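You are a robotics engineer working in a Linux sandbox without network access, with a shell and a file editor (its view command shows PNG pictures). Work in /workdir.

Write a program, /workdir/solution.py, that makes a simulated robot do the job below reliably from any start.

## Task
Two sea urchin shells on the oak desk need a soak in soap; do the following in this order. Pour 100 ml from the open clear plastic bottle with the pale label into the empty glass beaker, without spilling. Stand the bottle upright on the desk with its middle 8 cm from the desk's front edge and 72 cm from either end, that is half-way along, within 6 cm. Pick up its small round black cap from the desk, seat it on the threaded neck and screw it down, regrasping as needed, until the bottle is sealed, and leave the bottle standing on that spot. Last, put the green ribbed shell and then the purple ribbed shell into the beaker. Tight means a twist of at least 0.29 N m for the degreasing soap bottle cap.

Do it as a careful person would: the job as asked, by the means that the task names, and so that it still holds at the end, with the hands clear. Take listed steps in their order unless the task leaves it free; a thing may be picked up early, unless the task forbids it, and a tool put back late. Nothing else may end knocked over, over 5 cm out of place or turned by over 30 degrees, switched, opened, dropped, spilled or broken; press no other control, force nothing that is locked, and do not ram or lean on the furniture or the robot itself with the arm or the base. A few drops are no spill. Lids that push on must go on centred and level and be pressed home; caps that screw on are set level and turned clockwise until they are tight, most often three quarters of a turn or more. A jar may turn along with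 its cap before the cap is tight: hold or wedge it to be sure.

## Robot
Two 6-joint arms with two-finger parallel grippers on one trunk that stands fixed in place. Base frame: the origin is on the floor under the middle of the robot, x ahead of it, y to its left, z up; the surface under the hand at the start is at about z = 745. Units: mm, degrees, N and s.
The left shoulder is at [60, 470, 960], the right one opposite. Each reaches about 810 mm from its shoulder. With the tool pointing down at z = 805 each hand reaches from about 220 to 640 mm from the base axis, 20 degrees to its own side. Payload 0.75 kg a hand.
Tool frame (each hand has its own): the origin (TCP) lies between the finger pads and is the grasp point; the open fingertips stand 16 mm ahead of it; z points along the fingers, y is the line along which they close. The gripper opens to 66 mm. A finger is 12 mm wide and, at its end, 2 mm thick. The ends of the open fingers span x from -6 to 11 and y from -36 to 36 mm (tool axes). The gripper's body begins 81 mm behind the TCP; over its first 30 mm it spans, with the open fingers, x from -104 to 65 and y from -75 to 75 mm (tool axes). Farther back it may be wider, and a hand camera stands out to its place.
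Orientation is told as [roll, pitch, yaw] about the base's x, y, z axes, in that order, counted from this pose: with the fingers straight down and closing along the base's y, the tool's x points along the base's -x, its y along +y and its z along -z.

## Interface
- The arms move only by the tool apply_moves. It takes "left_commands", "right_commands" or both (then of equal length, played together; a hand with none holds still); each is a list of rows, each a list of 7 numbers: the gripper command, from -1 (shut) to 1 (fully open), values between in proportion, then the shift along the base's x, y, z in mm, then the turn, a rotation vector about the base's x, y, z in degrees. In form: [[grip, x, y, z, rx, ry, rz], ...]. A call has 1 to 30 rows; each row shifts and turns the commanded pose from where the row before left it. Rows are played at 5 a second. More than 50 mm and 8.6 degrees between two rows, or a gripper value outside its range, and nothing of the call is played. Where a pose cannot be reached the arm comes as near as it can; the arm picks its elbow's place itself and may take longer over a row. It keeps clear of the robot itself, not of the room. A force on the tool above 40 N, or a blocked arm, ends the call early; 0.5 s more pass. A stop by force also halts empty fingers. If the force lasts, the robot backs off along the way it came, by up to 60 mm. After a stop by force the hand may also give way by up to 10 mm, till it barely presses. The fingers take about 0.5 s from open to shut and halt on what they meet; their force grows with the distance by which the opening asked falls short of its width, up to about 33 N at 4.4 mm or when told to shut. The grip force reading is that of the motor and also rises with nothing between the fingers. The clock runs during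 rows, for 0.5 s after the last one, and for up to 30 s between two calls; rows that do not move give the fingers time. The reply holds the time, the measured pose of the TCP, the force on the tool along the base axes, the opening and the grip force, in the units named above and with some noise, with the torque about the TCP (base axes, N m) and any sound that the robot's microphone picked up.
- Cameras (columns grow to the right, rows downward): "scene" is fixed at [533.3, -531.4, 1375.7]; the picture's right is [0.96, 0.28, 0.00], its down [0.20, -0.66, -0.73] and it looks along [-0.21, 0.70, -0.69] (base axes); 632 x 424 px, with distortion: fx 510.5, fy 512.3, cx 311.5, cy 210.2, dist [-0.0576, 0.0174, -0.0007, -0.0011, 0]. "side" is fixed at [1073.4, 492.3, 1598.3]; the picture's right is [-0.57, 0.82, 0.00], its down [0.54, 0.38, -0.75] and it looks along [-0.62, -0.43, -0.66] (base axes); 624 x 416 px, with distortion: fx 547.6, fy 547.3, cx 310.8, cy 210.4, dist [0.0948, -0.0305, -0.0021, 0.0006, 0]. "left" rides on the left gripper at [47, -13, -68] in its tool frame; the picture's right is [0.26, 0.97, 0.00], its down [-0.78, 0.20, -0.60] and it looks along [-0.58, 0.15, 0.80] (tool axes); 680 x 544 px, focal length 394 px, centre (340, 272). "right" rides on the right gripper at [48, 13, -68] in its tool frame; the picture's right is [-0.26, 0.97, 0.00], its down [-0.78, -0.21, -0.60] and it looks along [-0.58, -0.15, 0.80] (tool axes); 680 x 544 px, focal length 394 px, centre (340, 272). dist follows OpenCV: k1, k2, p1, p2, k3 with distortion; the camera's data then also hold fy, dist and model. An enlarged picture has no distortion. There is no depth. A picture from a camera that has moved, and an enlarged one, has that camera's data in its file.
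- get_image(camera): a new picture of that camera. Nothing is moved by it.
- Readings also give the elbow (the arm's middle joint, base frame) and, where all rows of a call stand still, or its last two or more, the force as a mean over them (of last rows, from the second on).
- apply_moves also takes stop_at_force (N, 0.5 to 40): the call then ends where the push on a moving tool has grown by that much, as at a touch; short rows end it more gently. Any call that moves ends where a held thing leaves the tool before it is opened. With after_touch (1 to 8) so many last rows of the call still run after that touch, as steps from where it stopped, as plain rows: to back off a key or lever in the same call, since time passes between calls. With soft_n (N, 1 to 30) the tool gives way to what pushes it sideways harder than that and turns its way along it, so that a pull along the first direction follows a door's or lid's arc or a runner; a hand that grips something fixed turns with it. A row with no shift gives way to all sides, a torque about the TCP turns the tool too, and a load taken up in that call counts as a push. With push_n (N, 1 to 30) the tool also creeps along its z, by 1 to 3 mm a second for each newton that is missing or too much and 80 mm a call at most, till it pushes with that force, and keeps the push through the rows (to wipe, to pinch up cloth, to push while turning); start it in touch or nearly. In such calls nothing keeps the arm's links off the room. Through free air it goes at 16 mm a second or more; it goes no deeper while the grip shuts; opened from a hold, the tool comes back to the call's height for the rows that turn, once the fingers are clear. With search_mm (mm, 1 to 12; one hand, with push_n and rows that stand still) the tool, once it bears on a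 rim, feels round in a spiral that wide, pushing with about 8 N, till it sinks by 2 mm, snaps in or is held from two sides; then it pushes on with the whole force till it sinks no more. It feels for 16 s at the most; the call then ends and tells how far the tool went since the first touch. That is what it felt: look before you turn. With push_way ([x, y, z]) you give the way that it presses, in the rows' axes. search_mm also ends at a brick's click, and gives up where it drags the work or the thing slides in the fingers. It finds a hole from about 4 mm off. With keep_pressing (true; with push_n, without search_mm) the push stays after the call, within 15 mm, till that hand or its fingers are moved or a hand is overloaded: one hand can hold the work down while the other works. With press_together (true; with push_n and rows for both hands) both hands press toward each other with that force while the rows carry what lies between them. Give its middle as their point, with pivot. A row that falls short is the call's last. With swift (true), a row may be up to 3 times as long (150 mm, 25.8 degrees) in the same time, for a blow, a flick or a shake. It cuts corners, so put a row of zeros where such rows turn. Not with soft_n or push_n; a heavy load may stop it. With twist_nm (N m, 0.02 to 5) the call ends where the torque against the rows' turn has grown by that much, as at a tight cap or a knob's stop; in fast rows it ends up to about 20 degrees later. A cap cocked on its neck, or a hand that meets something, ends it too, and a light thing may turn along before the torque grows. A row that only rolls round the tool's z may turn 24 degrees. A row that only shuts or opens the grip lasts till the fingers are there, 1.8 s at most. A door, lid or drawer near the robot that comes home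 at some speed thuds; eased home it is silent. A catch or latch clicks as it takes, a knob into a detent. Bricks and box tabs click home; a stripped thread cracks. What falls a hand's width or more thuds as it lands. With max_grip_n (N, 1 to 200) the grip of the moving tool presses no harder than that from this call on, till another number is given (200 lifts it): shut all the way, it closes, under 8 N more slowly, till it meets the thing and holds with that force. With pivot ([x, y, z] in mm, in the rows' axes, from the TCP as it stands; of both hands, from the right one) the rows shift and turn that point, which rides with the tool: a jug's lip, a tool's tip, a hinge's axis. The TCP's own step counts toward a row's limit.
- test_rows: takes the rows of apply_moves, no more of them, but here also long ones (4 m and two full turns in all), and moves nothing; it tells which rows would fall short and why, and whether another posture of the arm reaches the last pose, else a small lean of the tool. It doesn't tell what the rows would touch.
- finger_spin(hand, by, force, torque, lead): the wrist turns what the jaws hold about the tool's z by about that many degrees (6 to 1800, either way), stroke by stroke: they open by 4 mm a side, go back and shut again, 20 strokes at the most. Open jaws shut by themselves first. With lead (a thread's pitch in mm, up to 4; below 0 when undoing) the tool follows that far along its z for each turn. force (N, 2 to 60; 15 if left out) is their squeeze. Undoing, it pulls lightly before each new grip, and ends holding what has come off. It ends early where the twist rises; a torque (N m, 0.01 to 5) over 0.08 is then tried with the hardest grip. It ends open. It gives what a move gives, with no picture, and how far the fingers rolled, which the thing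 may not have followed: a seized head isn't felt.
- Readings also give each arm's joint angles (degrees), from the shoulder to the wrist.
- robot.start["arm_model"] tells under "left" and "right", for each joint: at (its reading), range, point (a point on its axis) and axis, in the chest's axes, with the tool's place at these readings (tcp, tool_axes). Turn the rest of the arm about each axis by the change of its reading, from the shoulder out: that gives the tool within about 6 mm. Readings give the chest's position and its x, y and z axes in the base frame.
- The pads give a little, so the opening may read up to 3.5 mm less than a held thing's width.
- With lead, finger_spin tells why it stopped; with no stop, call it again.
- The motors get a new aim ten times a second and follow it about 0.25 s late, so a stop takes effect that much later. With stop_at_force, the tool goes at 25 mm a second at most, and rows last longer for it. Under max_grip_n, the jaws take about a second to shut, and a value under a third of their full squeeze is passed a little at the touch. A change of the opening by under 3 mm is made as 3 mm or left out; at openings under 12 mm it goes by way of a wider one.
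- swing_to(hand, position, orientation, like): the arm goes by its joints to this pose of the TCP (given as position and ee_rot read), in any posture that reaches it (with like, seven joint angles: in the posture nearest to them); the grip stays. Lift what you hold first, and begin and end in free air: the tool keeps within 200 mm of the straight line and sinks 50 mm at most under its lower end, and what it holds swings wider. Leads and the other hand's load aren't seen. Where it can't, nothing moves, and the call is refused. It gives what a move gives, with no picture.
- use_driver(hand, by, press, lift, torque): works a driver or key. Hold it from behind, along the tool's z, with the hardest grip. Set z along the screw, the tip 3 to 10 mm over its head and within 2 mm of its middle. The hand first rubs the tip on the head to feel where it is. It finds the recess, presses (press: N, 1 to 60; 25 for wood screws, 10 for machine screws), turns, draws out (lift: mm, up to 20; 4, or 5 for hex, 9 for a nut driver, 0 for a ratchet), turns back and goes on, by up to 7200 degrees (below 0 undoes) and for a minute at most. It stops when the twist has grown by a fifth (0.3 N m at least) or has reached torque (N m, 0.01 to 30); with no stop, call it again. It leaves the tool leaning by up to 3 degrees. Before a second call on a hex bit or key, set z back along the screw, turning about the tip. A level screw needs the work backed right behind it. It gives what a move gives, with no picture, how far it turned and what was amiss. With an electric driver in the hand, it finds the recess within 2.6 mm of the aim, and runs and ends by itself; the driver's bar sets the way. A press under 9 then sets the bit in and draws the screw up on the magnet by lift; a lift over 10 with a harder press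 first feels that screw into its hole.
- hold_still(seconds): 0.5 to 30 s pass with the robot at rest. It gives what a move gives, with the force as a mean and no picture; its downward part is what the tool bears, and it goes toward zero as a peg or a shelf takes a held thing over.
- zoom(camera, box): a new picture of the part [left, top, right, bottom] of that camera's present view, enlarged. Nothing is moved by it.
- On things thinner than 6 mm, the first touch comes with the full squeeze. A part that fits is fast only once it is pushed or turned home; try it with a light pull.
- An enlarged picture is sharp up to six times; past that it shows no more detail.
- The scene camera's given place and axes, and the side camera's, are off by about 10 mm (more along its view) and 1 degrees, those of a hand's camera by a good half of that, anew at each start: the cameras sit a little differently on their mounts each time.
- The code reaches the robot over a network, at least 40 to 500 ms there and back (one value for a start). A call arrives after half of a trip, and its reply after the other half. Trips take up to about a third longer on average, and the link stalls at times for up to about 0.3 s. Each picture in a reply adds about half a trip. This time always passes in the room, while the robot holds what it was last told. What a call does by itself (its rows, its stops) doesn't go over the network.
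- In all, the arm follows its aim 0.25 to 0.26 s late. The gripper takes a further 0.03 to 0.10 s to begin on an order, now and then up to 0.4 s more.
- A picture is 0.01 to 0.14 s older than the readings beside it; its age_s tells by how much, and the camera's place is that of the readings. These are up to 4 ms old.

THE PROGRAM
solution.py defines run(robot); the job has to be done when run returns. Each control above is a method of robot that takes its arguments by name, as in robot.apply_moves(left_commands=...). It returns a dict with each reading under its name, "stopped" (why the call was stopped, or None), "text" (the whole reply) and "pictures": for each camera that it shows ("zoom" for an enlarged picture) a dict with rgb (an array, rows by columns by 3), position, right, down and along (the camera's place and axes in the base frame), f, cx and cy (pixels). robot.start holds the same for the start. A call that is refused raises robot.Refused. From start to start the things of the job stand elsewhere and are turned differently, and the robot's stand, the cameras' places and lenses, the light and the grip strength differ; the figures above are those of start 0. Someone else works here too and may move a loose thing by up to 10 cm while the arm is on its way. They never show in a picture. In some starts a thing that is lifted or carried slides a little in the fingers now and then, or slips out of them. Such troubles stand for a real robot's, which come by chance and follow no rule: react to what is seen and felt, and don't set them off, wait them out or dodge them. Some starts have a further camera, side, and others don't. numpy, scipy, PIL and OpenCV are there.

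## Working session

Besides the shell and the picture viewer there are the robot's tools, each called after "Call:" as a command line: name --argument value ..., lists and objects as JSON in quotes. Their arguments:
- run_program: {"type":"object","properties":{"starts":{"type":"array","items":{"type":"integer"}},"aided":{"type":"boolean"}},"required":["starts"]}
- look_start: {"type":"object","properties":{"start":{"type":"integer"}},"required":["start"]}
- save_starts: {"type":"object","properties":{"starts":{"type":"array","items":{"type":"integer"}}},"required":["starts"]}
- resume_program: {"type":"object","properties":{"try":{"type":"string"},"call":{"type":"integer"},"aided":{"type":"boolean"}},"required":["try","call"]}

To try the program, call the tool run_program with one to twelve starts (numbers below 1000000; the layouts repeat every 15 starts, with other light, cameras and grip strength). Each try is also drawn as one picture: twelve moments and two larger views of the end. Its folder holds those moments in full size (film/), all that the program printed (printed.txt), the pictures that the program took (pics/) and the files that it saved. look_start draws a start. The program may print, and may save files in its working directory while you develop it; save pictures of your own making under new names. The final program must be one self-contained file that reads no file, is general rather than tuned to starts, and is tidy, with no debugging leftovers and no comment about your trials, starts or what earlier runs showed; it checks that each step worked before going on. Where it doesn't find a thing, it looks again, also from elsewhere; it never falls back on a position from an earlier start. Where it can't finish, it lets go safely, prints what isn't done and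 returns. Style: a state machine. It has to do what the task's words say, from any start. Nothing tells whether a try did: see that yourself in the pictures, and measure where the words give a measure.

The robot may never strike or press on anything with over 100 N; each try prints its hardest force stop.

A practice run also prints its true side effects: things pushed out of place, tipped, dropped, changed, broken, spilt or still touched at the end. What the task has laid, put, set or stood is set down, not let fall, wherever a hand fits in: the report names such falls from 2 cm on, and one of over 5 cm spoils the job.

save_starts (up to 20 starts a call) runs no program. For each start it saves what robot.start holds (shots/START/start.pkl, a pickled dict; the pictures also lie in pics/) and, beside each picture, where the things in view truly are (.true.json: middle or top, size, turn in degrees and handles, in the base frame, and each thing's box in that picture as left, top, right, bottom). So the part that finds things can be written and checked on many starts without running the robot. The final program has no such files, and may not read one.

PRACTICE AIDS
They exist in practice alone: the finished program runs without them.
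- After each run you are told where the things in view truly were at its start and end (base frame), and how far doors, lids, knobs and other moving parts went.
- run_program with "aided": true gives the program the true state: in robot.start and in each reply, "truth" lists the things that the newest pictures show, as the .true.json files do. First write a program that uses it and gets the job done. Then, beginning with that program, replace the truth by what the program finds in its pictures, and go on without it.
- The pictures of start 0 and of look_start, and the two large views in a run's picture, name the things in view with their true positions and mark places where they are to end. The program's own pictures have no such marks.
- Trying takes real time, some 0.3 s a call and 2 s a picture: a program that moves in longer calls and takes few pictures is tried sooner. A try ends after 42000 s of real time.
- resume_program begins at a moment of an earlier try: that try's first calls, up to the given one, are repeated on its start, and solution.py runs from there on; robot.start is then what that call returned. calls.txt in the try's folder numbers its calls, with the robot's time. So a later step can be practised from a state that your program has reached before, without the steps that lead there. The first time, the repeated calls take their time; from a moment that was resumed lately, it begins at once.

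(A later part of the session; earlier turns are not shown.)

Call:
run_program --starts '[0,1,2,3,4,5,6,7,8,9,10,11]'

```text
start 0: the program ran to its end; ended at 85 s after 44 calls; force stops 0; side effects: none; picture: runs/006_start0/film.png
truly, at the start (base frame, mm): degreasing soap bottle middle [459.0, -39.0, 824.0], turned 43.0 degrees; lab beaker middle [625.0, 99.0, 792.0], turned -152.0 degrees; desk top top [672.0, -92.0, 745.0], turned -135.0 degrees; sea urchin shell middle [450.0, -164.0, 757.0], turned 66.0 degrees; sea urchin shell middle [523.0, -81.0, 757.0], turned 39.0 degrees; degreasing soap bottle cap middle [566.0, 170.0, 753.0], turned -135.0 degrees; mouse mat middle [339.0, -410.0, 746.0], turned -139.0 degrees; computer mouse middle [389.0, -431.0, 767.0], turned -65.0 degrees; keyboard middle [658.0, -156.0, 753.0], turned -134.0 degrees
truly, at the end (base frame, mm): degreasing soap bottle middle [459.0, -39.0, 824.0], turned 43.0 degrees; lab beaker middle [625.0, 99.0, 792.0], turned -152.0 degrees; desk top top [672.0, -92.0, 745.0], turned -135.0 degrees; sea urchin shell middle [450.0, -164.0, 757.0], turned 66.0 degrees; sea urchin shell middle [523.0, -81.0, 757.0], turned 39.0 degrees; desk lamp shade middle [439.0, -678.0, 1059.0], turned to -0.0 degrees (shut -10.0, open 45.0); wide monitor power button middle [508.0, -579.0, 861.0], slid to -0.0 (shut 0.0, open 3.0); desk lamp lower arm middle [385.0, -760.0, 930.0], turned to -0.0 degrees (shut -30.0, open 20.0); computer mouse middle [389.0, -431.0, 767.0], turned -65.0 degrees; mouse mat middle [339.0, -410.0, 746.0], turned -139.0 degrees; desk lamp switch middle [367.0, -699.0, 783.0], turned to -0.0 degrees (shut 0.0, open 50.0); desk lamp middle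 [407.0, -739.0, 770.0], turned -135.0 degrees
truly, parts that move: desk lamp shade turns from -10 (shut) to 45 (open) degrees: -0 at the start, -0 to -0 on the way, -0 at the end; desk lamp lower arm turns from -30 (shut) to 20 (open) degrees: -0 at the start, -0 to -0 on the way, -0 at the end; desk lamp switch turns from 0 (shut) to 50 (open) degrees: -0 at the start, -0 to -0 on the way, -0 at the end; desk lamp upper arm turns from -30 (shut) to 40 (open) degrees: -0 at the start, -0 to -0 on the way, -0 at the end; wide monitor power button slides from 0 (shut) to 3 (open) mm: -0 at the start, -0 to -0 on the way, -0 at the end

start 1: the program ran to its end; ended at 92 s after 44 calls; force stops 0; side effects: none; picture: runs/006_start1/film.png
truly, at the start (base frame, mm): degreasing soap bottle middle [397.0, 89.0, 824.0], turned 49.0 degrees; lab beaker middle [510.0, 349.0, 792.0], turned -56.0 degrees; desk top top [640.0, 210.0, 745.0], turned -90.0 degrees; sea urchin shell middle [506.0, -53.0, 757.0], turned -96.0 degrees; sea urchin shell middle [555.0, 114.0, 757.0], turned 70.0 degrees; degreasing soap bottle cap middle [380.0, 320.0, 753.0], turned -90.0 degrees; folded invoice middle [435.0, 505.0, 745.0], its own corners [[321.0, 534.0, 745.0], [490.0, 401.0, 745.0], [549.0, 476.0, 745.0], [380.0, 609.0, 745.0]], 100% lying open; leaflet middle [510.0, 585.0, 745.0], its own corners [[406.0, 617.0, 745.0], [559.0, 488.0, 745.0], [614.0, 553.0, 745.0], [461.0, 682.0, 745.0]], 100% lying open; earbud case lid middle [389.0, 700.0, 765.0], turned to -0.0 degrees (shut 0.0, open 110.0)
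truly, at the end (base frame, mm): degreasing soap bottle middle [397.0, 89.0, 824.0], turned 49.0 degrees; lab beaker middle [510.0, 349.0, 792.0], turned -56.0 degrees; desk top top [640.0, 210.0, 745.0], turned -90.0 degrees; sea urchin shell middle [506.0, -53.0, 757.0], turned -96.0 degrees; sea urchin shell middle [555.0, 114.0, 757.0], turned 70.0 degrees; folded invoice middle [435.0, 505.0, 745.0], its own corners [[321.0, 534.0, 745.0], [490.0, 401.0, 745.0], [549.0, 476.0, 745.0], [380.0, 609.0, 745.0]], 100% lying open; degreasing soap bottle cap middle [380.0, 320.0, 753.0], turned -90.0 degrees; earbud case lid middle [389.0, 700.0, 765.0], turned to -0.0 degrees (shut 0.0, open 110.0); leaflet middle [510.0, 585.0, 745.0], its own corners [[406.0, 617.0, 745.0], [559.0, 488.0, 745.0], [614.0, 553.0, 745.0], [461.0, 682.0, 745.0]], 100% lying open; earbud case middle [390.0, 700.0, 753.0], turned -78.0 degrees
truly, parts that move: earbud case lid turns from 0 (shut) to 110 (open) degrees: -0 at the start, -0 to -0 on the way, -0 at the end

start 2: the program ran to its end; ended at 90 s after 44 calls; force stops 0; side effects: none; picture: runs/006_start2/film.png
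truly, at the start (base frame, mm): degreasing soap bottle middle [430.0, -4.0, 824.0], turned -11.0 degrees; lab beaker middle [547.0, 20.0, 792.0], turned 39.0 degrees; desk top top [672.0, -92.0, 745.0], turned -135.0 degrees; sea urchin shell middle [349.0, -168.0, 757.0], turned -42.0 degrees; sea urchin shell middle [503.0, -81.0, 757.0], turned 104.0 degrees; mouse mat middle [339.0, -410.0, 746.0], turned -139.0 degrees; computer mouse middle [389.0, -431.0, 767.0], turned -65.0 degrees; keyboard middle [658.0, -156.0, 753.0], turned -134.0 degrees; degreasing soap bottle cap middle [566.0, 170.0, 753.0], turned -135.0 degrees
truly, at the end (base frame, mm): degreasing soap bottle middle [430.0, -4.0, 824.0], turned -11.0 degrees; lab beaker middle [547.0, 20.0, 792.0], turned 39.0 degrees; desk top top [672.0, -92.0, 745.0], turned -135.0 degrees; sea urchin shell middle [349.0, -168.0, 757.0], turned -42.0 degrees; sea urchin shell middle [503.0, -81.0, 757.0], turned 104.0 degrees; desk lamp shade middle [439.0, -678.0, 1059.0], turned to -0.0 degrees (shut -10.0, open 45.0); wide monitor power button middle [508.0, -579.0, 861.0], slid to -0.0 (shut 0.0, open 3.0); desk lamp lower arm middle [385.0, -760.0, 930.0], turned to -0.0 degrees (shut -30.0, open 20.0); computer mouse middle [389.0, -431.0, 767.0], turned -65.0 degrees; mouse mat middle [339.0, -410.0, 746.0], turned -139.0 degrees; desk lamp switch middle [367.0, -699.0, 783.0], turned to -0.0 degrees (shut 0.0, open 50.0); desk lamp middle [407.0, -739.0, 770.0], turned -135.0 degrees
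truly, parts that move: desk lamp lower arm turns from -30 (shut) to 20 (open) degrees: -0 at the start, -0 to -0 on the way, -0 at the end; desk lamp switch turns from 0 (shut) to 50 (open) degrees: -0 at the start, -0 to -0 on the way, -0 at the end; desk lamp shade turns from -10 (shut) to 45 (open) degrees: -0 at the start, -0 to -0 on the way, -0 at the end; desk lamp upper arm turns from -30 (shut) to 40 (open) degrees: -0 at the start, -0 to -0 on the way, -0 at the end; wide monitor power button slides from 0 (shut) to 3 (open) mm: -0 at the start, -0 to -0 on the way, -0 at the end

start 3: the program ran to its end; ended at 83 s after 44 calls; force stops 0; side effects: none; picture: runs/006_start3/film.png
truly, at the start (base frame, mm): degreasing soap bottle middle [419.0, 256.0, 824.0], turned 137.0 degrees; lab beaker middle [510.0, 262.0, 792.0], turned -90.0 degrees; desk top top [590.0, 210.0, 745.0], turned -90.0 degrees; sea urchin shell middle [444.0, 22.0, 757.0], turned -6.0 degrees; sea urchin shell middle [445.0, 124.0, 757.0], turned 112.0 degrees; degreasing soap bottle cap middle [330.0, 320.0, 753.0], turned -90.0 degrees; folded invoice middle [385.0, 505.0, 745.0], its own corners [[271.0, 534.0, 745.0], [440.0, 401.0, 745.0], [499.0, 476.0, 745.0], [330.0, 609.0, 745.0]], 100% lying open
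truly, at the end (base frame, mm): degreasing soap bottle middle [419.0, 256.0, 824.0], turned 137.0 degrees; lab beaker middle [510.0, 262.0, 792.0], turned -90.0 degrees; desk top top [590.0, 210.0, 745.0], turned -90.0 degrees; sea urchin shell middle [444.0, 22.0, 757.0], turned -6.0 degrees; sea urchin shell middle [445.0, 124.0, 757.0], turned 112.0 degrees; folded invoice middle [385.0, 505.0, 745.0], its own corners [[271.0, 534.0, 745.0], [440.0, 401.0, 745.0], [499.0, 476.0, 745.0], [330.0, 609.0, 745.0]], 100% lying open; degreasing soap bottle cap middle [330.0, 320.0, 753.0], turned -90.0 degrees; leaflet middle [460.0, 585.0, 745.0], its own corners [[356.0, 617.0, 745.0], [509.0, 488.0, 745.0], [564.0, 553.0, 745.0], [411.0, 682.0, 745.0]], 100% lying open; laptop middle [646.0, 640.0, 830.0], turned -40.0 degrees
truly, parts that move: earbud case lid turns from 0 (shut) to 110 (open) degrees: -0 at the start, -0 to -0 on the way, -0 at the end; wide monitor power button slides from 0 (shut) to 3 (open) mm: -0 at the start, -0 to -0 on the way, -0 at the end

start 4: the program ran to its end; ended at 86 s after 44 calls; force stops 0; side effects: none; picture: runs/006_start4/film.png
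truly, at the start (base frame, mm): degreasing soap bottle middle [449.0, 250.0, 824.0], turned -173.0 degrees; lab beaker middle [534.0, 135.0, 792.0], turned 9.0 degrees; desk top top [640.0, 160.0, 745.0], turned -90.0 degrees; sea urchin shell middle [458.0, -26.0, 757.0], turned -39.0 degrees; sea urchin shell middle [425.0, 85.0, 757.0], turned -5.0 degrees; degreasing soap bottle cap middle [380.0, 270.0, 753.0], turned -90.0 degrees
truly, at the end (base frame, mm): degreasing soap bottle middle [449.0, 250.0, 824.0], turned -173.0 degrees; lab beaker middle [534.0, 135.0, 792.0], turned 9.0 degrees; desk top top [640.0, 160.0, 745.0], turned -90.0 degrees; sea urchin shell middle [458.0, -26.0, 757.0], turned -39.0 degrees; sea urchin shell middle [425.0, 85.0, 757.0], turned -5.0 degrees; folded invoice middle [435.0, 455.0, 745.0], its own corners [[321.0, 484.0, 745.0], [491.0, 351.0, 745.0], [549.0, 426.0, 745.0], [380.0, 559.0, 745.0]], 100% lying open; earbud case lid middle [389.0, 650.0, 765.0], turned to -0.0 degrees (shut 0.0, open 110.0); earbud case middle [390.0, 650.0, 753.0], turned -78.0 degrees; leaflet middle [510.0, 535.0, 745.0], its own corners [[406.0, 567.0, 745.0], [559.0, 438.0, 745.0], [614.0, 503.0, 745.0], [461.0, 632.0, 745.0]], 100% lying open; degreasing soap bottle cap middle [380.0, 270.0, 753.0], turned -90.0 degrees
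truly, parts that move: earbud case lid turns from 0 (shut) to 110 (open) degrees: -0 at the start, -0 to -0 on the way, -0 at the end

start 5: the program ran to its end; ended at 84 s after 44 calls; force stops 0; side effects: none; picture: runs/006_start5/film.png
truly, at the start (base frame, mm): degreasing soap bottle middle [373.0, 69.0, 824.0], turned 59.0 degrees; lab beaker middle [525.0, 296.0, 792.0], turned -101.0 degrees; desk top top [640.0, 160.0, 745.0], turned -90.0 degrees; sea urchin shell middle [463.0, 88.0, 757.0], turned 167.0 degrees; sea urchin shell middle [518.0, 150.0, 757.0], turned 98.0 degrees; degreasing soap bottle cap middle [380.0, 270.0, 753.0], turned -90.0 degrees; folded invoice middle [435.0, 455.0, 745.0], its own corners [[321.0, 484.0, 745.0], [491.0, 351.0, 745.0], [549.0, 426.0, 745.0], [380.0, 559.0, 745.0]], 100% lying open; leaflet middle [510.0, 535.0, 745.0], its own corners [[406.0, 567.0, 745.0], [559.0, 438.0, 745.0], [614.0, 503.0, 745.0], [461.0, 632.0, 745.0]], 100% lying open; earbud case lid middle [389.0, 650.0, 765.0], turned to -0.0 degrees (shut 0.0, open 110.0); earbud case middle [390.0, 650.0, 753.0], turned -78.0 degrees
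truly, at the end (base frame, mm): degreasing soap bottle middle [373.0, 69.0, 824.0], turned 59.0 degrees; lab beaker middle [525.0, 296.0, 792.0], turned -101.0 degrees; desk top top [640.0, 160.0, 745.0], turned -90.0 degrees; sea urchin shell middle [463.0, 88.0, 757.0], turned 167.0 degrees; sea urchin shell middle [518.0, 150.0, 757.0], turned 98.0 degrees; folded invoice middle [435.0, 455.0, 745.0], its own corners [[321.0, 484.0, 745.0], [491.0, 351.0, 745.0], [549.0, 426.0, 745.0], [380.0, 559.0, 745.0]], 100% lying open; leaflet middle [510.0, 535.0, 745.0], its own corners [[406.0, 567.0, 745.0], [559.0, 438.0, 745.0], [614.0, 503.0, 745.0], [461.0, 632.0, 745.0]], 100% lying open; degreasing soap bottle cap middle [380.0, 270.0, 753.0], turned -90.0 degrees
truly, parts that move: earbud case lid turns from 0 (shut) to 110 (open) degrees: -0 at the start, -0 to -0 on the way, -0 at the end

start 6: the program ran to its end; ended at 99 s after 44 calls; force stops 0; side effects: none; picture: runs/006_start6/film.png
truly, at the start (base frame, mm): degreasing soap bottle middle [439.0, -120.0, 824.0], turned 2.0 degrees; lab beaker middle [601.0, -107.0, 792.0], turned 41.0 degrees; desk top top [672.0, -163.0, 745.0], turned -135.0 degrees; sea urchin shell middle [438.0, -282.0, 757.0], turned 111.0 degrees; sea urchin shell middle [522.0, -185.0, 757.0], turned -111.0 degrees; degreasing soap bottle cap middle [566.0, 99.0, 753.0], turned -135.0 degrees
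truly, at the end (base frame, mm): degreasing soap bottle middle [439.0, -120.0, 824.0], turned 2.0 degrees; lab beaker middle [601.0, -107.0, 792.0], turned 41.0 degrees; desk top top [672.0, -163.0, 745.0], turned -135.0 degrees; sea urchin shell middle [438.0, -282.0, 757.0], turned 111.0 degrees; sea urchin shell middle [522.0, -185.0, 757.0], turned -111.0 degrees; desk lamp shade middle [439.0, -749.0, 1059.0], turned to -0.0 degrees (shut -10.0, open 45.0); computer mouse middle [389.0, -502.0, 767.0], turned -65.0 degrees; wide monitor power button middle [508.0, -650.0, 861.0], slid to -0.0 (shut 0.0, open 3.0); mouse mat middle [339.0, -481.0, 746.0], turned -139.0 degrees; desk lamp lower arm middle [385.0, -831.0, 930.0], turned to -0.0 degrees (shut -30.0, open 20.0); desk lamp switch middle [367.0, -770.0, 783.0], turned to -0.0 degrees (shut 0.0, open 50.0)
truly, parts that move: desk lamp shade turns from -10 (shut) to 45 (open) degrees: -0 at the start, -0 to -0 on the way, -0 at the end; desk lamp lower arm turns from -30 (shut) to 20 (open) degrees: -0 at the start, -0 to -0 on the way, -0 at the end; desk lamp switch turns from 0 (shut) to 50 (open) degrees: -0 at the start, -0 to -0 on the way, -0 at the end; desk lamp upper arm turns from -30 (shut) to 40 (open) degrees: -0 at the start, -0 to -0 on the way, -0 at the end; wide monitor power button slides from 0 (shut) to 3 (open) mm: -0 at the start, -0 to -0 on the way, -0 at the end

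start 7: the program ran to its end; ended at 88 s after 44 calls; force stops 0; side effects: none; picture: runs/006_start7/film.png
truly, at the start (base frame, mm): degreasing soap bottle middle [393.0, 246.0, 824.0], turned 46.0 degrees; lab beaker middle [525.0, 279.0, 792.0], turned -102.0 degrees; desk top top [640.0, 210.0, 745.0], turned -90.0 degrees; sea urchin shell middle [475.0, 21.0, 757.0], turned 90.0 degrees; sea urchin shell middle [554.0, 42.0, 757.0], turned -134.0 degrees; degreasing soap bottle cap middle [380.0, 320.0, 753.0], turned -90.0 degrees; folded invoice middle [435.0, 505.0, 745.0], its own corners [[321.0, 534.0, 745.0], [490.0, 401.0, 745.0], [549.0, 476.0, 745.0], [380.0, 609.0, 745.0]], 100% lying open; leaflet middle [510.0, 585.0, 745.0], its own corners [[406.0, 617.0, 745.0], [559.0, 488.0, 745.0], [614.0, 553.0, 745.0], [461.0, 682.0, 745.0]], 100% lying open; earbud case lid middle [389.0, 700.0, 765.0], turned to -0.0 degrees (shut 0.0, open 110.0); earbud case middle [390.0, 700.0, 753.0], turned -78.0 degrees
truly, at the end (base frame, mm): degreasing soap bottle middle [393.0, 246.0, 824.0], turned 46.0 degrees; lab beaker middle [525.0, 279.0, 792.0], turned -102.0 degrees; desk top top [640.0, 210.0, 745.0], turned -90.0 degrees; sea urchin shell middle [475.0, 21.0, 757.0], turned 90.0 degrees; sea urchin shell middle [554.0, 42.0, 757.0], turned -134.0 degrees; folded invoice middle [435.0, 505.0, 745.0], its own corners [[321.0, 534.0, 745.0], [490.0, 401.0, 745.0], [549.0, 476.0, 745.0], [380.0, 609.0, 745.0]], 100% lying open; degreasing soap bottle cap middle [380.0, 320.0, 753.0], turned -90.0 degrees; earbud case lid middle [389.0, 700.0, 765.0], turned to -0.0 degrees (shut 0.0, open 110.0); leaflet middle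 [510.0, 585.0, 745.0], its own corners [[406.0, 617.0, 745.0], [559.0, 488.0, 745.0], [614.0, 553.0, 745.0], [461.0, 682.0, 745.0]], 100% lying open; earbud case middle [390.0, 700.0, 753.0], turned -78.0 degrees
truly, parts that move: earbud case lid turns from 0 (shut) to 110 (open) degrees: -0 at the start, -0 to -0 on the way, -0 at the end

start 8: the program ran to its end; ended at 86 s after 44 calls; force stops 0; side effects: none; picture: runs/006_start8/film.png
truly, at the start (base frame, mm): degreasing soap bottle middle [431.0, 148.0, 824.0], turned -82.0 degrees; lab beaker middle [541.0, 299.0, 792.0], turned 5.0 degrees; desk top top [640.0, 160.0, 745.0], turned -90.0 degrees; sea urchin shell middle [528.0, -48.0, 757.0], turned 167.0 degrees; sea urchin shell middle [463.0, 44.0, 757.0], turned 149.0 degrees; degreasing soap bottle cap middle [380.0, 270.0, 753.0], turned -90.0 degrees; folded invoice middle [435.0, 455.0, 745.0], its own corners [[321.0, 484.0, 745.0], [490.0, 351.0, 745.0], [549.0, 426.0, 745.0], [380.0, 559.0, 745.0]], 100% lying open; leaflet middle [510.0, 535.0, 745.0], its own corners [[406.0, 567.0, 745.0], [559.0, 438.0, 745.0], [614.0, 503.0, 745.0], [461.0, 632.0, 745.0]], 100% lying open
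truly, at the end (base frame, mm): degreasing soap bottle middle [431.0, 148.0, 824.0], turned -82.0 degrees; lab beaker middle [541.0, 299.0, 792.0], turned 5.0 degrees; desk top top [640.0, 160.0, 745.0], turned -90.0 degrees; sea urchin shell middle [528.0, -48.0, 757.0], turned 167.0 degrees; sea urchin shell middle [463.0, 44.0, 757.0], turned 149.0 degrees; folded invoice middle [435.0, 455.0, 745.0], its own corners [[321.0, 484.0, 745.0], [490.0, 351.0, 745.0], [549.0, 426.0, 745.0], [380.0, 559.0, 745.0]], 100% lying open; earbud case lid middle [389.0, 650.0, 765.0], turned to -0.0 degrees (shut 0.0, open 110.0); earbud case middle [390.0, 650.0, 753.0], turned -78.0 degrees; leaflet middle [510.0, 535.0, 745.0], its own corners [[406.0, 567.0, 745.0], [559.0, 438.0, 745.0], [614.0, 503.0, 745.0], [461.0, 632.0, 745.0]], 100% lying open; degreasing soap bottle cap middle [380.0, 270.0, 753.0], turned -90.0 degrees
truly, parts that move: earbud case lid turns from 0 (shut) to 110 (open) degrees: -0 at the start, -0 to -0 on the way, -0 at the end

start 9: the program ran to its end; ended at 95 s after 44 calls; force stops 0; side effects: none; picture: runs/006_start9/film.png
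truly, at the start (base frame, mm): degreasing soap bottle middle [496.0, 107.0, 824.0], turned -128.0 degrees; lab beaker middle [587.0, 247.0, 792.0], turned -141.0 degrees; desk top top [690.0, 160.0, 745.0], turned -90.0 degrees; sea urchin shell middle [471.0, 0.0, 757.0], turned -169.0 degrees; sea urchin shell middle [546.0, -20.0, 757.0], turned -138.0 degrees; degreasing soap bottle cap middle [430.0, 270.0, 753.0], turned -90.0 degrees
truly, at the end (base frame, mm): degreasing soap bottle middle [496.0, 107.0, 824.0], turned -128.0 degrees; lab beaker middle [587.0, 247.0, 792.0], turned -141.0 degrees; desk top top [690.0, 160.0, 745.0], turned -90.0 degrees; sea urchin shell middle [471.0, 0.0, 757.0], turned -169.0 degrees; sea urchin shell middle [546.0, -20.0, 757.0], turned -138.0 degrees; folded invoice middle [485.0, 455.0, 745.0], its own corners [[371.0, 484.0, 745.0], [540.0, 351.0, 745.0], [599.0, 426.0, 745.0], [430.0, 559.0, 745.0]], 100% lying open; earbud case lid middle [439.0, 650.0, 765.0], turned to -0.0 degrees (shut 0.0, open 110.0); earbud case middle [440.0, 650.0, 753.0], turned -78.0 degrees; degreasing soap bottle cap middle [430.0, 270.0, 753.0], turned -90.0 degrees; leaflet middle [560.0, 535.0, 745.0], its own corners [[456.0, 567.0, 745.0], [609.0, 438.0, 745.0], [664.0, 503.0, 745.0], [511.0, 632.0, 745.0]], 100% lying open
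truly, parts that move: earbud case lid turns from 0 (shut) to 110 (open) degrees: -0 at the start, -0 to -0 on the way, -0 at the end

start 10: the program ran to its end; ended at 96 s after 44 calls; force stops 0; side effects: none; picture: runs/006_start10/film.png
truly, at the start (base frame, mm): degreasing soap bottle middle [390.0, 48.0, 824.0], turned 37.0 degrees; lab beaker middle [433.0, 253.0, 792.0], turned -115.0 degrees; desk top top [590.0, 210.0, 745.0], turned -90.0 degrees; sea urchin shell middle [487.0, 0.0, 757.0], turned -124.0 degrees; sea urchin shell middle [428.0, 143.0, 757.0], turned 105.0 degrees; degreasing soap bottle cap middle [330.0, 320.0, 753.0], turned -90.0 degrees
truly, at the end (base frame, mm): degreasing soap bottle middle [390.0, 48.0, 824.0], turned 37.0 degrees; lab beaker middle [433.0, 253.0, 792.0], turned -115.0 degrees; desk top top [590.0, 210.0, 745.0], turned -90.0 degrees; sea urchin shell middle [487.0, 0.0, 757.0], turned -124.0 degrees; sea urchin shell middle [428.0, 143.0, 757.0], turned 105.0 degrees; folded invoice middle [385.0, 505.0, 745.0], its own corners [[271.0, 534.0, 745.0], [441.0, 401.0, 745.0], [499.0, 476.0, 745.0], [330.0, 609.0, 745.0]], 100% lying open; degreasing soap bottle cap middle [330.0, 320.0, 753.0], turned -90.0 degrees; leaflet middle [460.0, 585.0, 745.0], its own corners [[356.0, 617.0, 745.0], [509.0, 488.0, 745.0], [564.0, 553.0, 745.0], [411.0, 682.0, 745.0]], 100% lying open; laptop middle [646.0, 640.0, 830.0], turned -40.0 degrees
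truly, parts that move: earbud case lid turns from 0 (shut) to 110 (open) degrees: -0 at the start, -0 to -0 on the way, -0 at the end; desk lamp shade turns from -10 (shut) to 45 (open) degrees: -0 at the start, -0 to -0 on the way, -0 at the end

start 11: the program ran to its end; ended at 91 s after 44 calls; force stops 0; side effects: none; picture: runs/006_start11/film.png
truly, at the start (base frame, mm): degreasing soap bottle middle [427.0, -188.0, 824.0], turned -167.0 degrees; lab beaker middle [521.0, -63.0, 792.0], turned 96.0 degrees; desk top top [566.0, -269.0, 745.0], turned -135.0 degrees; sea urchin shell middle [337.0, -248.0, 757.0], turned -32.0 degrees; sea urchin shell middle [418.0, -291.0, 757.0], turned -135.0 degrees; degreasing soap bottle cap middle [460.0, -7.0, 753.0], turned -135.0 degrees; wide monitor middle [678.0, -508.0, 981.0], turned -135.0 degrees; keyboard middle [552.0, -332.0, 753.0], turned -134.0 degrees; china chick middle [654.0, -449.0, 766.0], turned -135.0 degrees
truly, at the end (base frame, mm): degreasing soap bottle middle [427.0, -188.0, 824.0], turned -167.0 degrees; lab beaker middle [521.0, -63.0, 792.0], turned 96.0 degrees; desk top top [566.0, -269.0, 745.0], turned -135.0 degrees; sea urchin shell middle [337.0, -248.0, 757.0], turned -32.0 degrees; sea urchin shell middle [418.0, -291.0, 757.0], turned -135.0 degrees; wide monitor middle [678.0, -508.0, 981.0], turned -135.0 degrees; computer mouse middle [283.0, -608.0, 767.0], turned -65.0 degrees; wide monitor power button middle [402.0, -756.0, 861.0], slid to -0.0 (shut 0.0, open 3.0); mouse mat middle [233.0, -587.0, 746.0], turned -139.0 degrees; keyboard middle [552.0, -332.0, 753.0], turned -134.0 degrees
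truly, parts that move: earbud case lid turns from 0 (shut) to 110 (open) degrees: -0 at the start, -0 to -0 on the way, -0 at the end; desk lamp shade turns from -10 (shut) to 45 (open) degrees: -0 at the start, -0 to -0 on the way, -0 at the end; wide monitor power button slides from 0 (shut) to 3 (open) mm: -0 at the start, -0 to -0 on the way, -0 at the end
```

```bash
cd /workdir; ls; ls src dev tools runs; wc -l src/*.py; cat src/p00_head.py src/p10_geom.py
```

```text
dev
pics
runs
shots
solution.py
src
start0
tools
view
dev:
__pycache__
errs.py
fit.py
kin.py
lib.py
sfm.py
t_cal.py
t_grip.py
t_kin.py
t_obj.py
t_plate.py

runs:
002_start0
003_start0
003_start1
003_start15
004_start1
005_start1
006_start0
006_start1
006_start10
006_start11
006_start2
006_start3
006_start4
006_start5
006_start6
006_start7
006_start8
006_start9

src:
p00_head.py
p10_geom.py
p20_arm.py
p30_calib.py
p40_rig.py

tools:
mont.py
summ.py
   16 src/p00_head.py
  137 src/p10_geom.py
  129 src/p20_arm.py
  108 src/p30_calib.py
  106 src/p40_rig.py
  496 total
"""Pour soap into a beaker, stand and cap the bottle, and put two shells in to soak.

The hand cameras first calibrate the arms (the zero errors of the joints and the
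cameras' mounts), so that things can be measured and reached to about a millimetre.
A state machine (class Job) then does the steps in turn and checks each of them.
Units are mm, degrees, N and ml; places are in the robot's base frame.
"""
import itertools
from dataclasses import dataclass

import cv2
import numpy as np
from scipy import ndimage, sparse
from scipy.optimize import least_squares
from scipy.spatial.transform import Rotation


# ---------------------------------------------------------------------------
# Geometry
# ---------------------------------------------------------------------------

UP = np.array([0.0, 0.0, 1.0])
TOOL_DOWN = np.diag([-1.0, 1.0, -1.0])      # the tool's axes at orientation [0, 0, 0]


def axis_turn(axis, angle):
    """Rotation about base axis 0, 1 or 2; angle may be an array."""
    angle = np.radians(angle)
    cos, sin = np.cos(angle), np.sin(angle)
    i, j = (axis + 1) % 3, (axis + 2) % 3
    turn = np.zeros(np.shape(angle) + (3, 3))
    turn[..., axis, axis] = 1.0
    turn[..., i, i] = turn[..., j, j] = cos
    turn[..., j, i], turn[..., i, j] = sin, -sin
    return turn


def from_rotvec(vector):
    return Rotation.from_rotvec(np.array(vector, float), degrees=True).as_matrix()


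def to_rotvec(turn):
    return Rotation.from_matrix(turn).as_rotvec(degrees=True)


def flipped(matrix):
    return np.swapaxes(matrix, -1, -2)


def unit(vector):
    return vector / np.maximum(np.linalg.norm(vector, axis=-1, keepdims=True), 1e-9)


def heading(angle):
    """Level unit vector at this angle from the base's x."""
    angle = np.radians(angle)
    return np.stack([np.cos(angle), np.sin(angle), np.zeros_like(angle)], axis=-1)


def bearing(vector):
    return np.degrees(np.arctan2(vector[..., 1], vector[..., 0]))


def wrapped(angle):
    return (angle + 180.0) % 360.0 - 180.0


def level_distance(a, b):
    return np.linalg.norm((np.asarray(a) - b)[..., :2], axis=-1)


def tool_axes(azimuth, dip, roll=0.0):
    """Axes of a tool that points towards azimuth, dip below level, rolled about its z."""
    return axis_turn(2, azimuth) @ axis_turn(1, dip - 90.0) @ TOOL_DOWN @ axis_turn(2, roll)


def grid(*values):
    """Every combination of the given values, as one flat array for each."""
    return [part.ravel() for part in np.meshgrid(*map(np.float64, values), indexing="ij")]


class Kinematics:
    """Closed-form kinematics of one arm. Joint vectors have six angles, counted the
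    same way round on both arms; all methods also take stacks of them."""

    USED = [0, 1, 3, 4, 5, 6]               # of the seven joint readings
    FLANGE = np.array([[0.0, 0.0, 1.0], [0.0, 1.0, 0.0], [-1.0, 0.0, 0.0]])

    def __init__(self, model, chest):
        points = np.array(model["point"]) + chest
        self.shoulder, elbow, wrist = points[1], points[3], points[5]
        mirror = np.sign(model["axis"][0][2])
        self.signs = np.array([mirror, 1.0, 1.0, mirror, 1.0, mirror])
        self.limits = np.sort(np.array(model["range"])[self.USED] * self.signs[:, None])
        self.upper_arm = np.linalg.norm(elbow - self.shoulder)
        self.forearm = np.linalg.norm(wrist - elbow)
        self.hand = np.linalg.norm(np.array(model["tcp"]) + chest - wrist)
        lean = np.degrees(np.arccos((elbow - self.shoulder)[2] / self.upper_arm))
        ahead = (elbow - self.shoulder) @ heading(mirror * model["at"][0])
        self.crank = np.copysign(lean, ahead) - model["at"][1]

    def from_reading(self, angles):
        return np.array(angles, float)[self.USED] * self.signs

    def to_reading(self, joints):
        return np.insert(joints * self.signs, 2, 0.0).tolist()

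    def chain(self, joints):
        """TCP, tool axes, and the elbow's and the wrist's places."""
        joints = np.moveaxis(np.asarray(joints, float), -1, 0)
        waist = axis_turn(2, joints[0])
        upper = waist @ axis_turn(1, joints[1] + self.crank)
        fore = waist @ axis_turn(1, joints[1] + joints[2] - 90.0)
        elbow = self.shoulder + self.upper_arm * upper[..., 2]
        wrist = elbow + self.forearm * fore[..., 0]
        axes = (fore @ axis_turn(0, joints[3]) @ axis_turn(1, joints[4])
                @ axis_turn(0, joints[5]) @ self.FLANGE)
        return wrist + self.hand * axes[..., 2], axes, elbow, wrist

    def forward(self, joints):
        return self.chain(joints)[:2]

    def inverse(self, place, axes, bend=1.0):
        """Elbow-up joints (NaN out of reach); bend is the sign of the wrist's bend."""
        span = place - self.hand * axes[..., 2] - self.shoulder
        out, far = np.hypot(span[..., 0], span[..., 1]), np.linalg.norm(span, axis=-1)
        a, b = self.upper_arm, self.forearm
        with np.errstate(invalid="ignore"):
            at_shoulder = np.degrees(np.arccos((a * a + far * far - b * b) / (2 * a * far)))
            at_elbow = np.degrees(np.arccos((a * a + b * b - far * far) / (2 * a * b)))
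        waist = bearing(span)
        shoulder = np.degrees(np.arctan2(out, span[..., 2])) - at_shoulder - self.crank
        elbow = 180.0 - at_elbow + self.crank
        fore = axis_turn(2, waist) @ axis_turn(1, shoulder + elbow - 90.0)
        rest = flipped(fore) @ axes @ self.FLANGE.T
        roll = np.arctan2(bend * rest[..., 1, 0], -bend * rest[..., 2, 0])
        pitch = bend * np.arccos(np.clip(rest[..., 0, 0], -1.0, 1.0))
        spin = np.arctan2(bend * rest[..., 0, 1], bend * rest[..., 0, 2])
        return np.stack([waist, shoulder, elbow, *np.degrees([roll, pitch, spin])], axis=-1)

    def weight_torques(self, joints):
        """Rough torque (N m) that the arm's own weight puts on each joint."""
        _, axes, elbow, wrist = self.chain(joints)
        hinge = heading(joints[0] + 90.0)
        along = unit(wrist - elbow)
        spindles = [UP, hinge, hinge, along, from_rotvec(along * joints[3]) @ hinge, axes[:, 2]]
        pivots = [self.shoulder, self.shoulder, elbow, wrist, wrist, wrist]
        masses = [(0.0, self.shoulder), (0.8, 0.32 * self.shoulder + 0.68 * elbow),
                  (0.8, 0.65 * elbow + 0.35 * wrist), (0.3, 0.16 * elbow + 0.84 * wrist),
                  (0.4, wrist + 47.0 * axes[:, 2]), (0.85, wrist + axes @ [-20.0, 0.0, 115.0])]
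        return np.array([sum(-9.81e-3 * kg * np.cross(at - pivots[j], UP) @ spindles[j]
                             for kg, at in masses[j:]) for j in range(6)])
```

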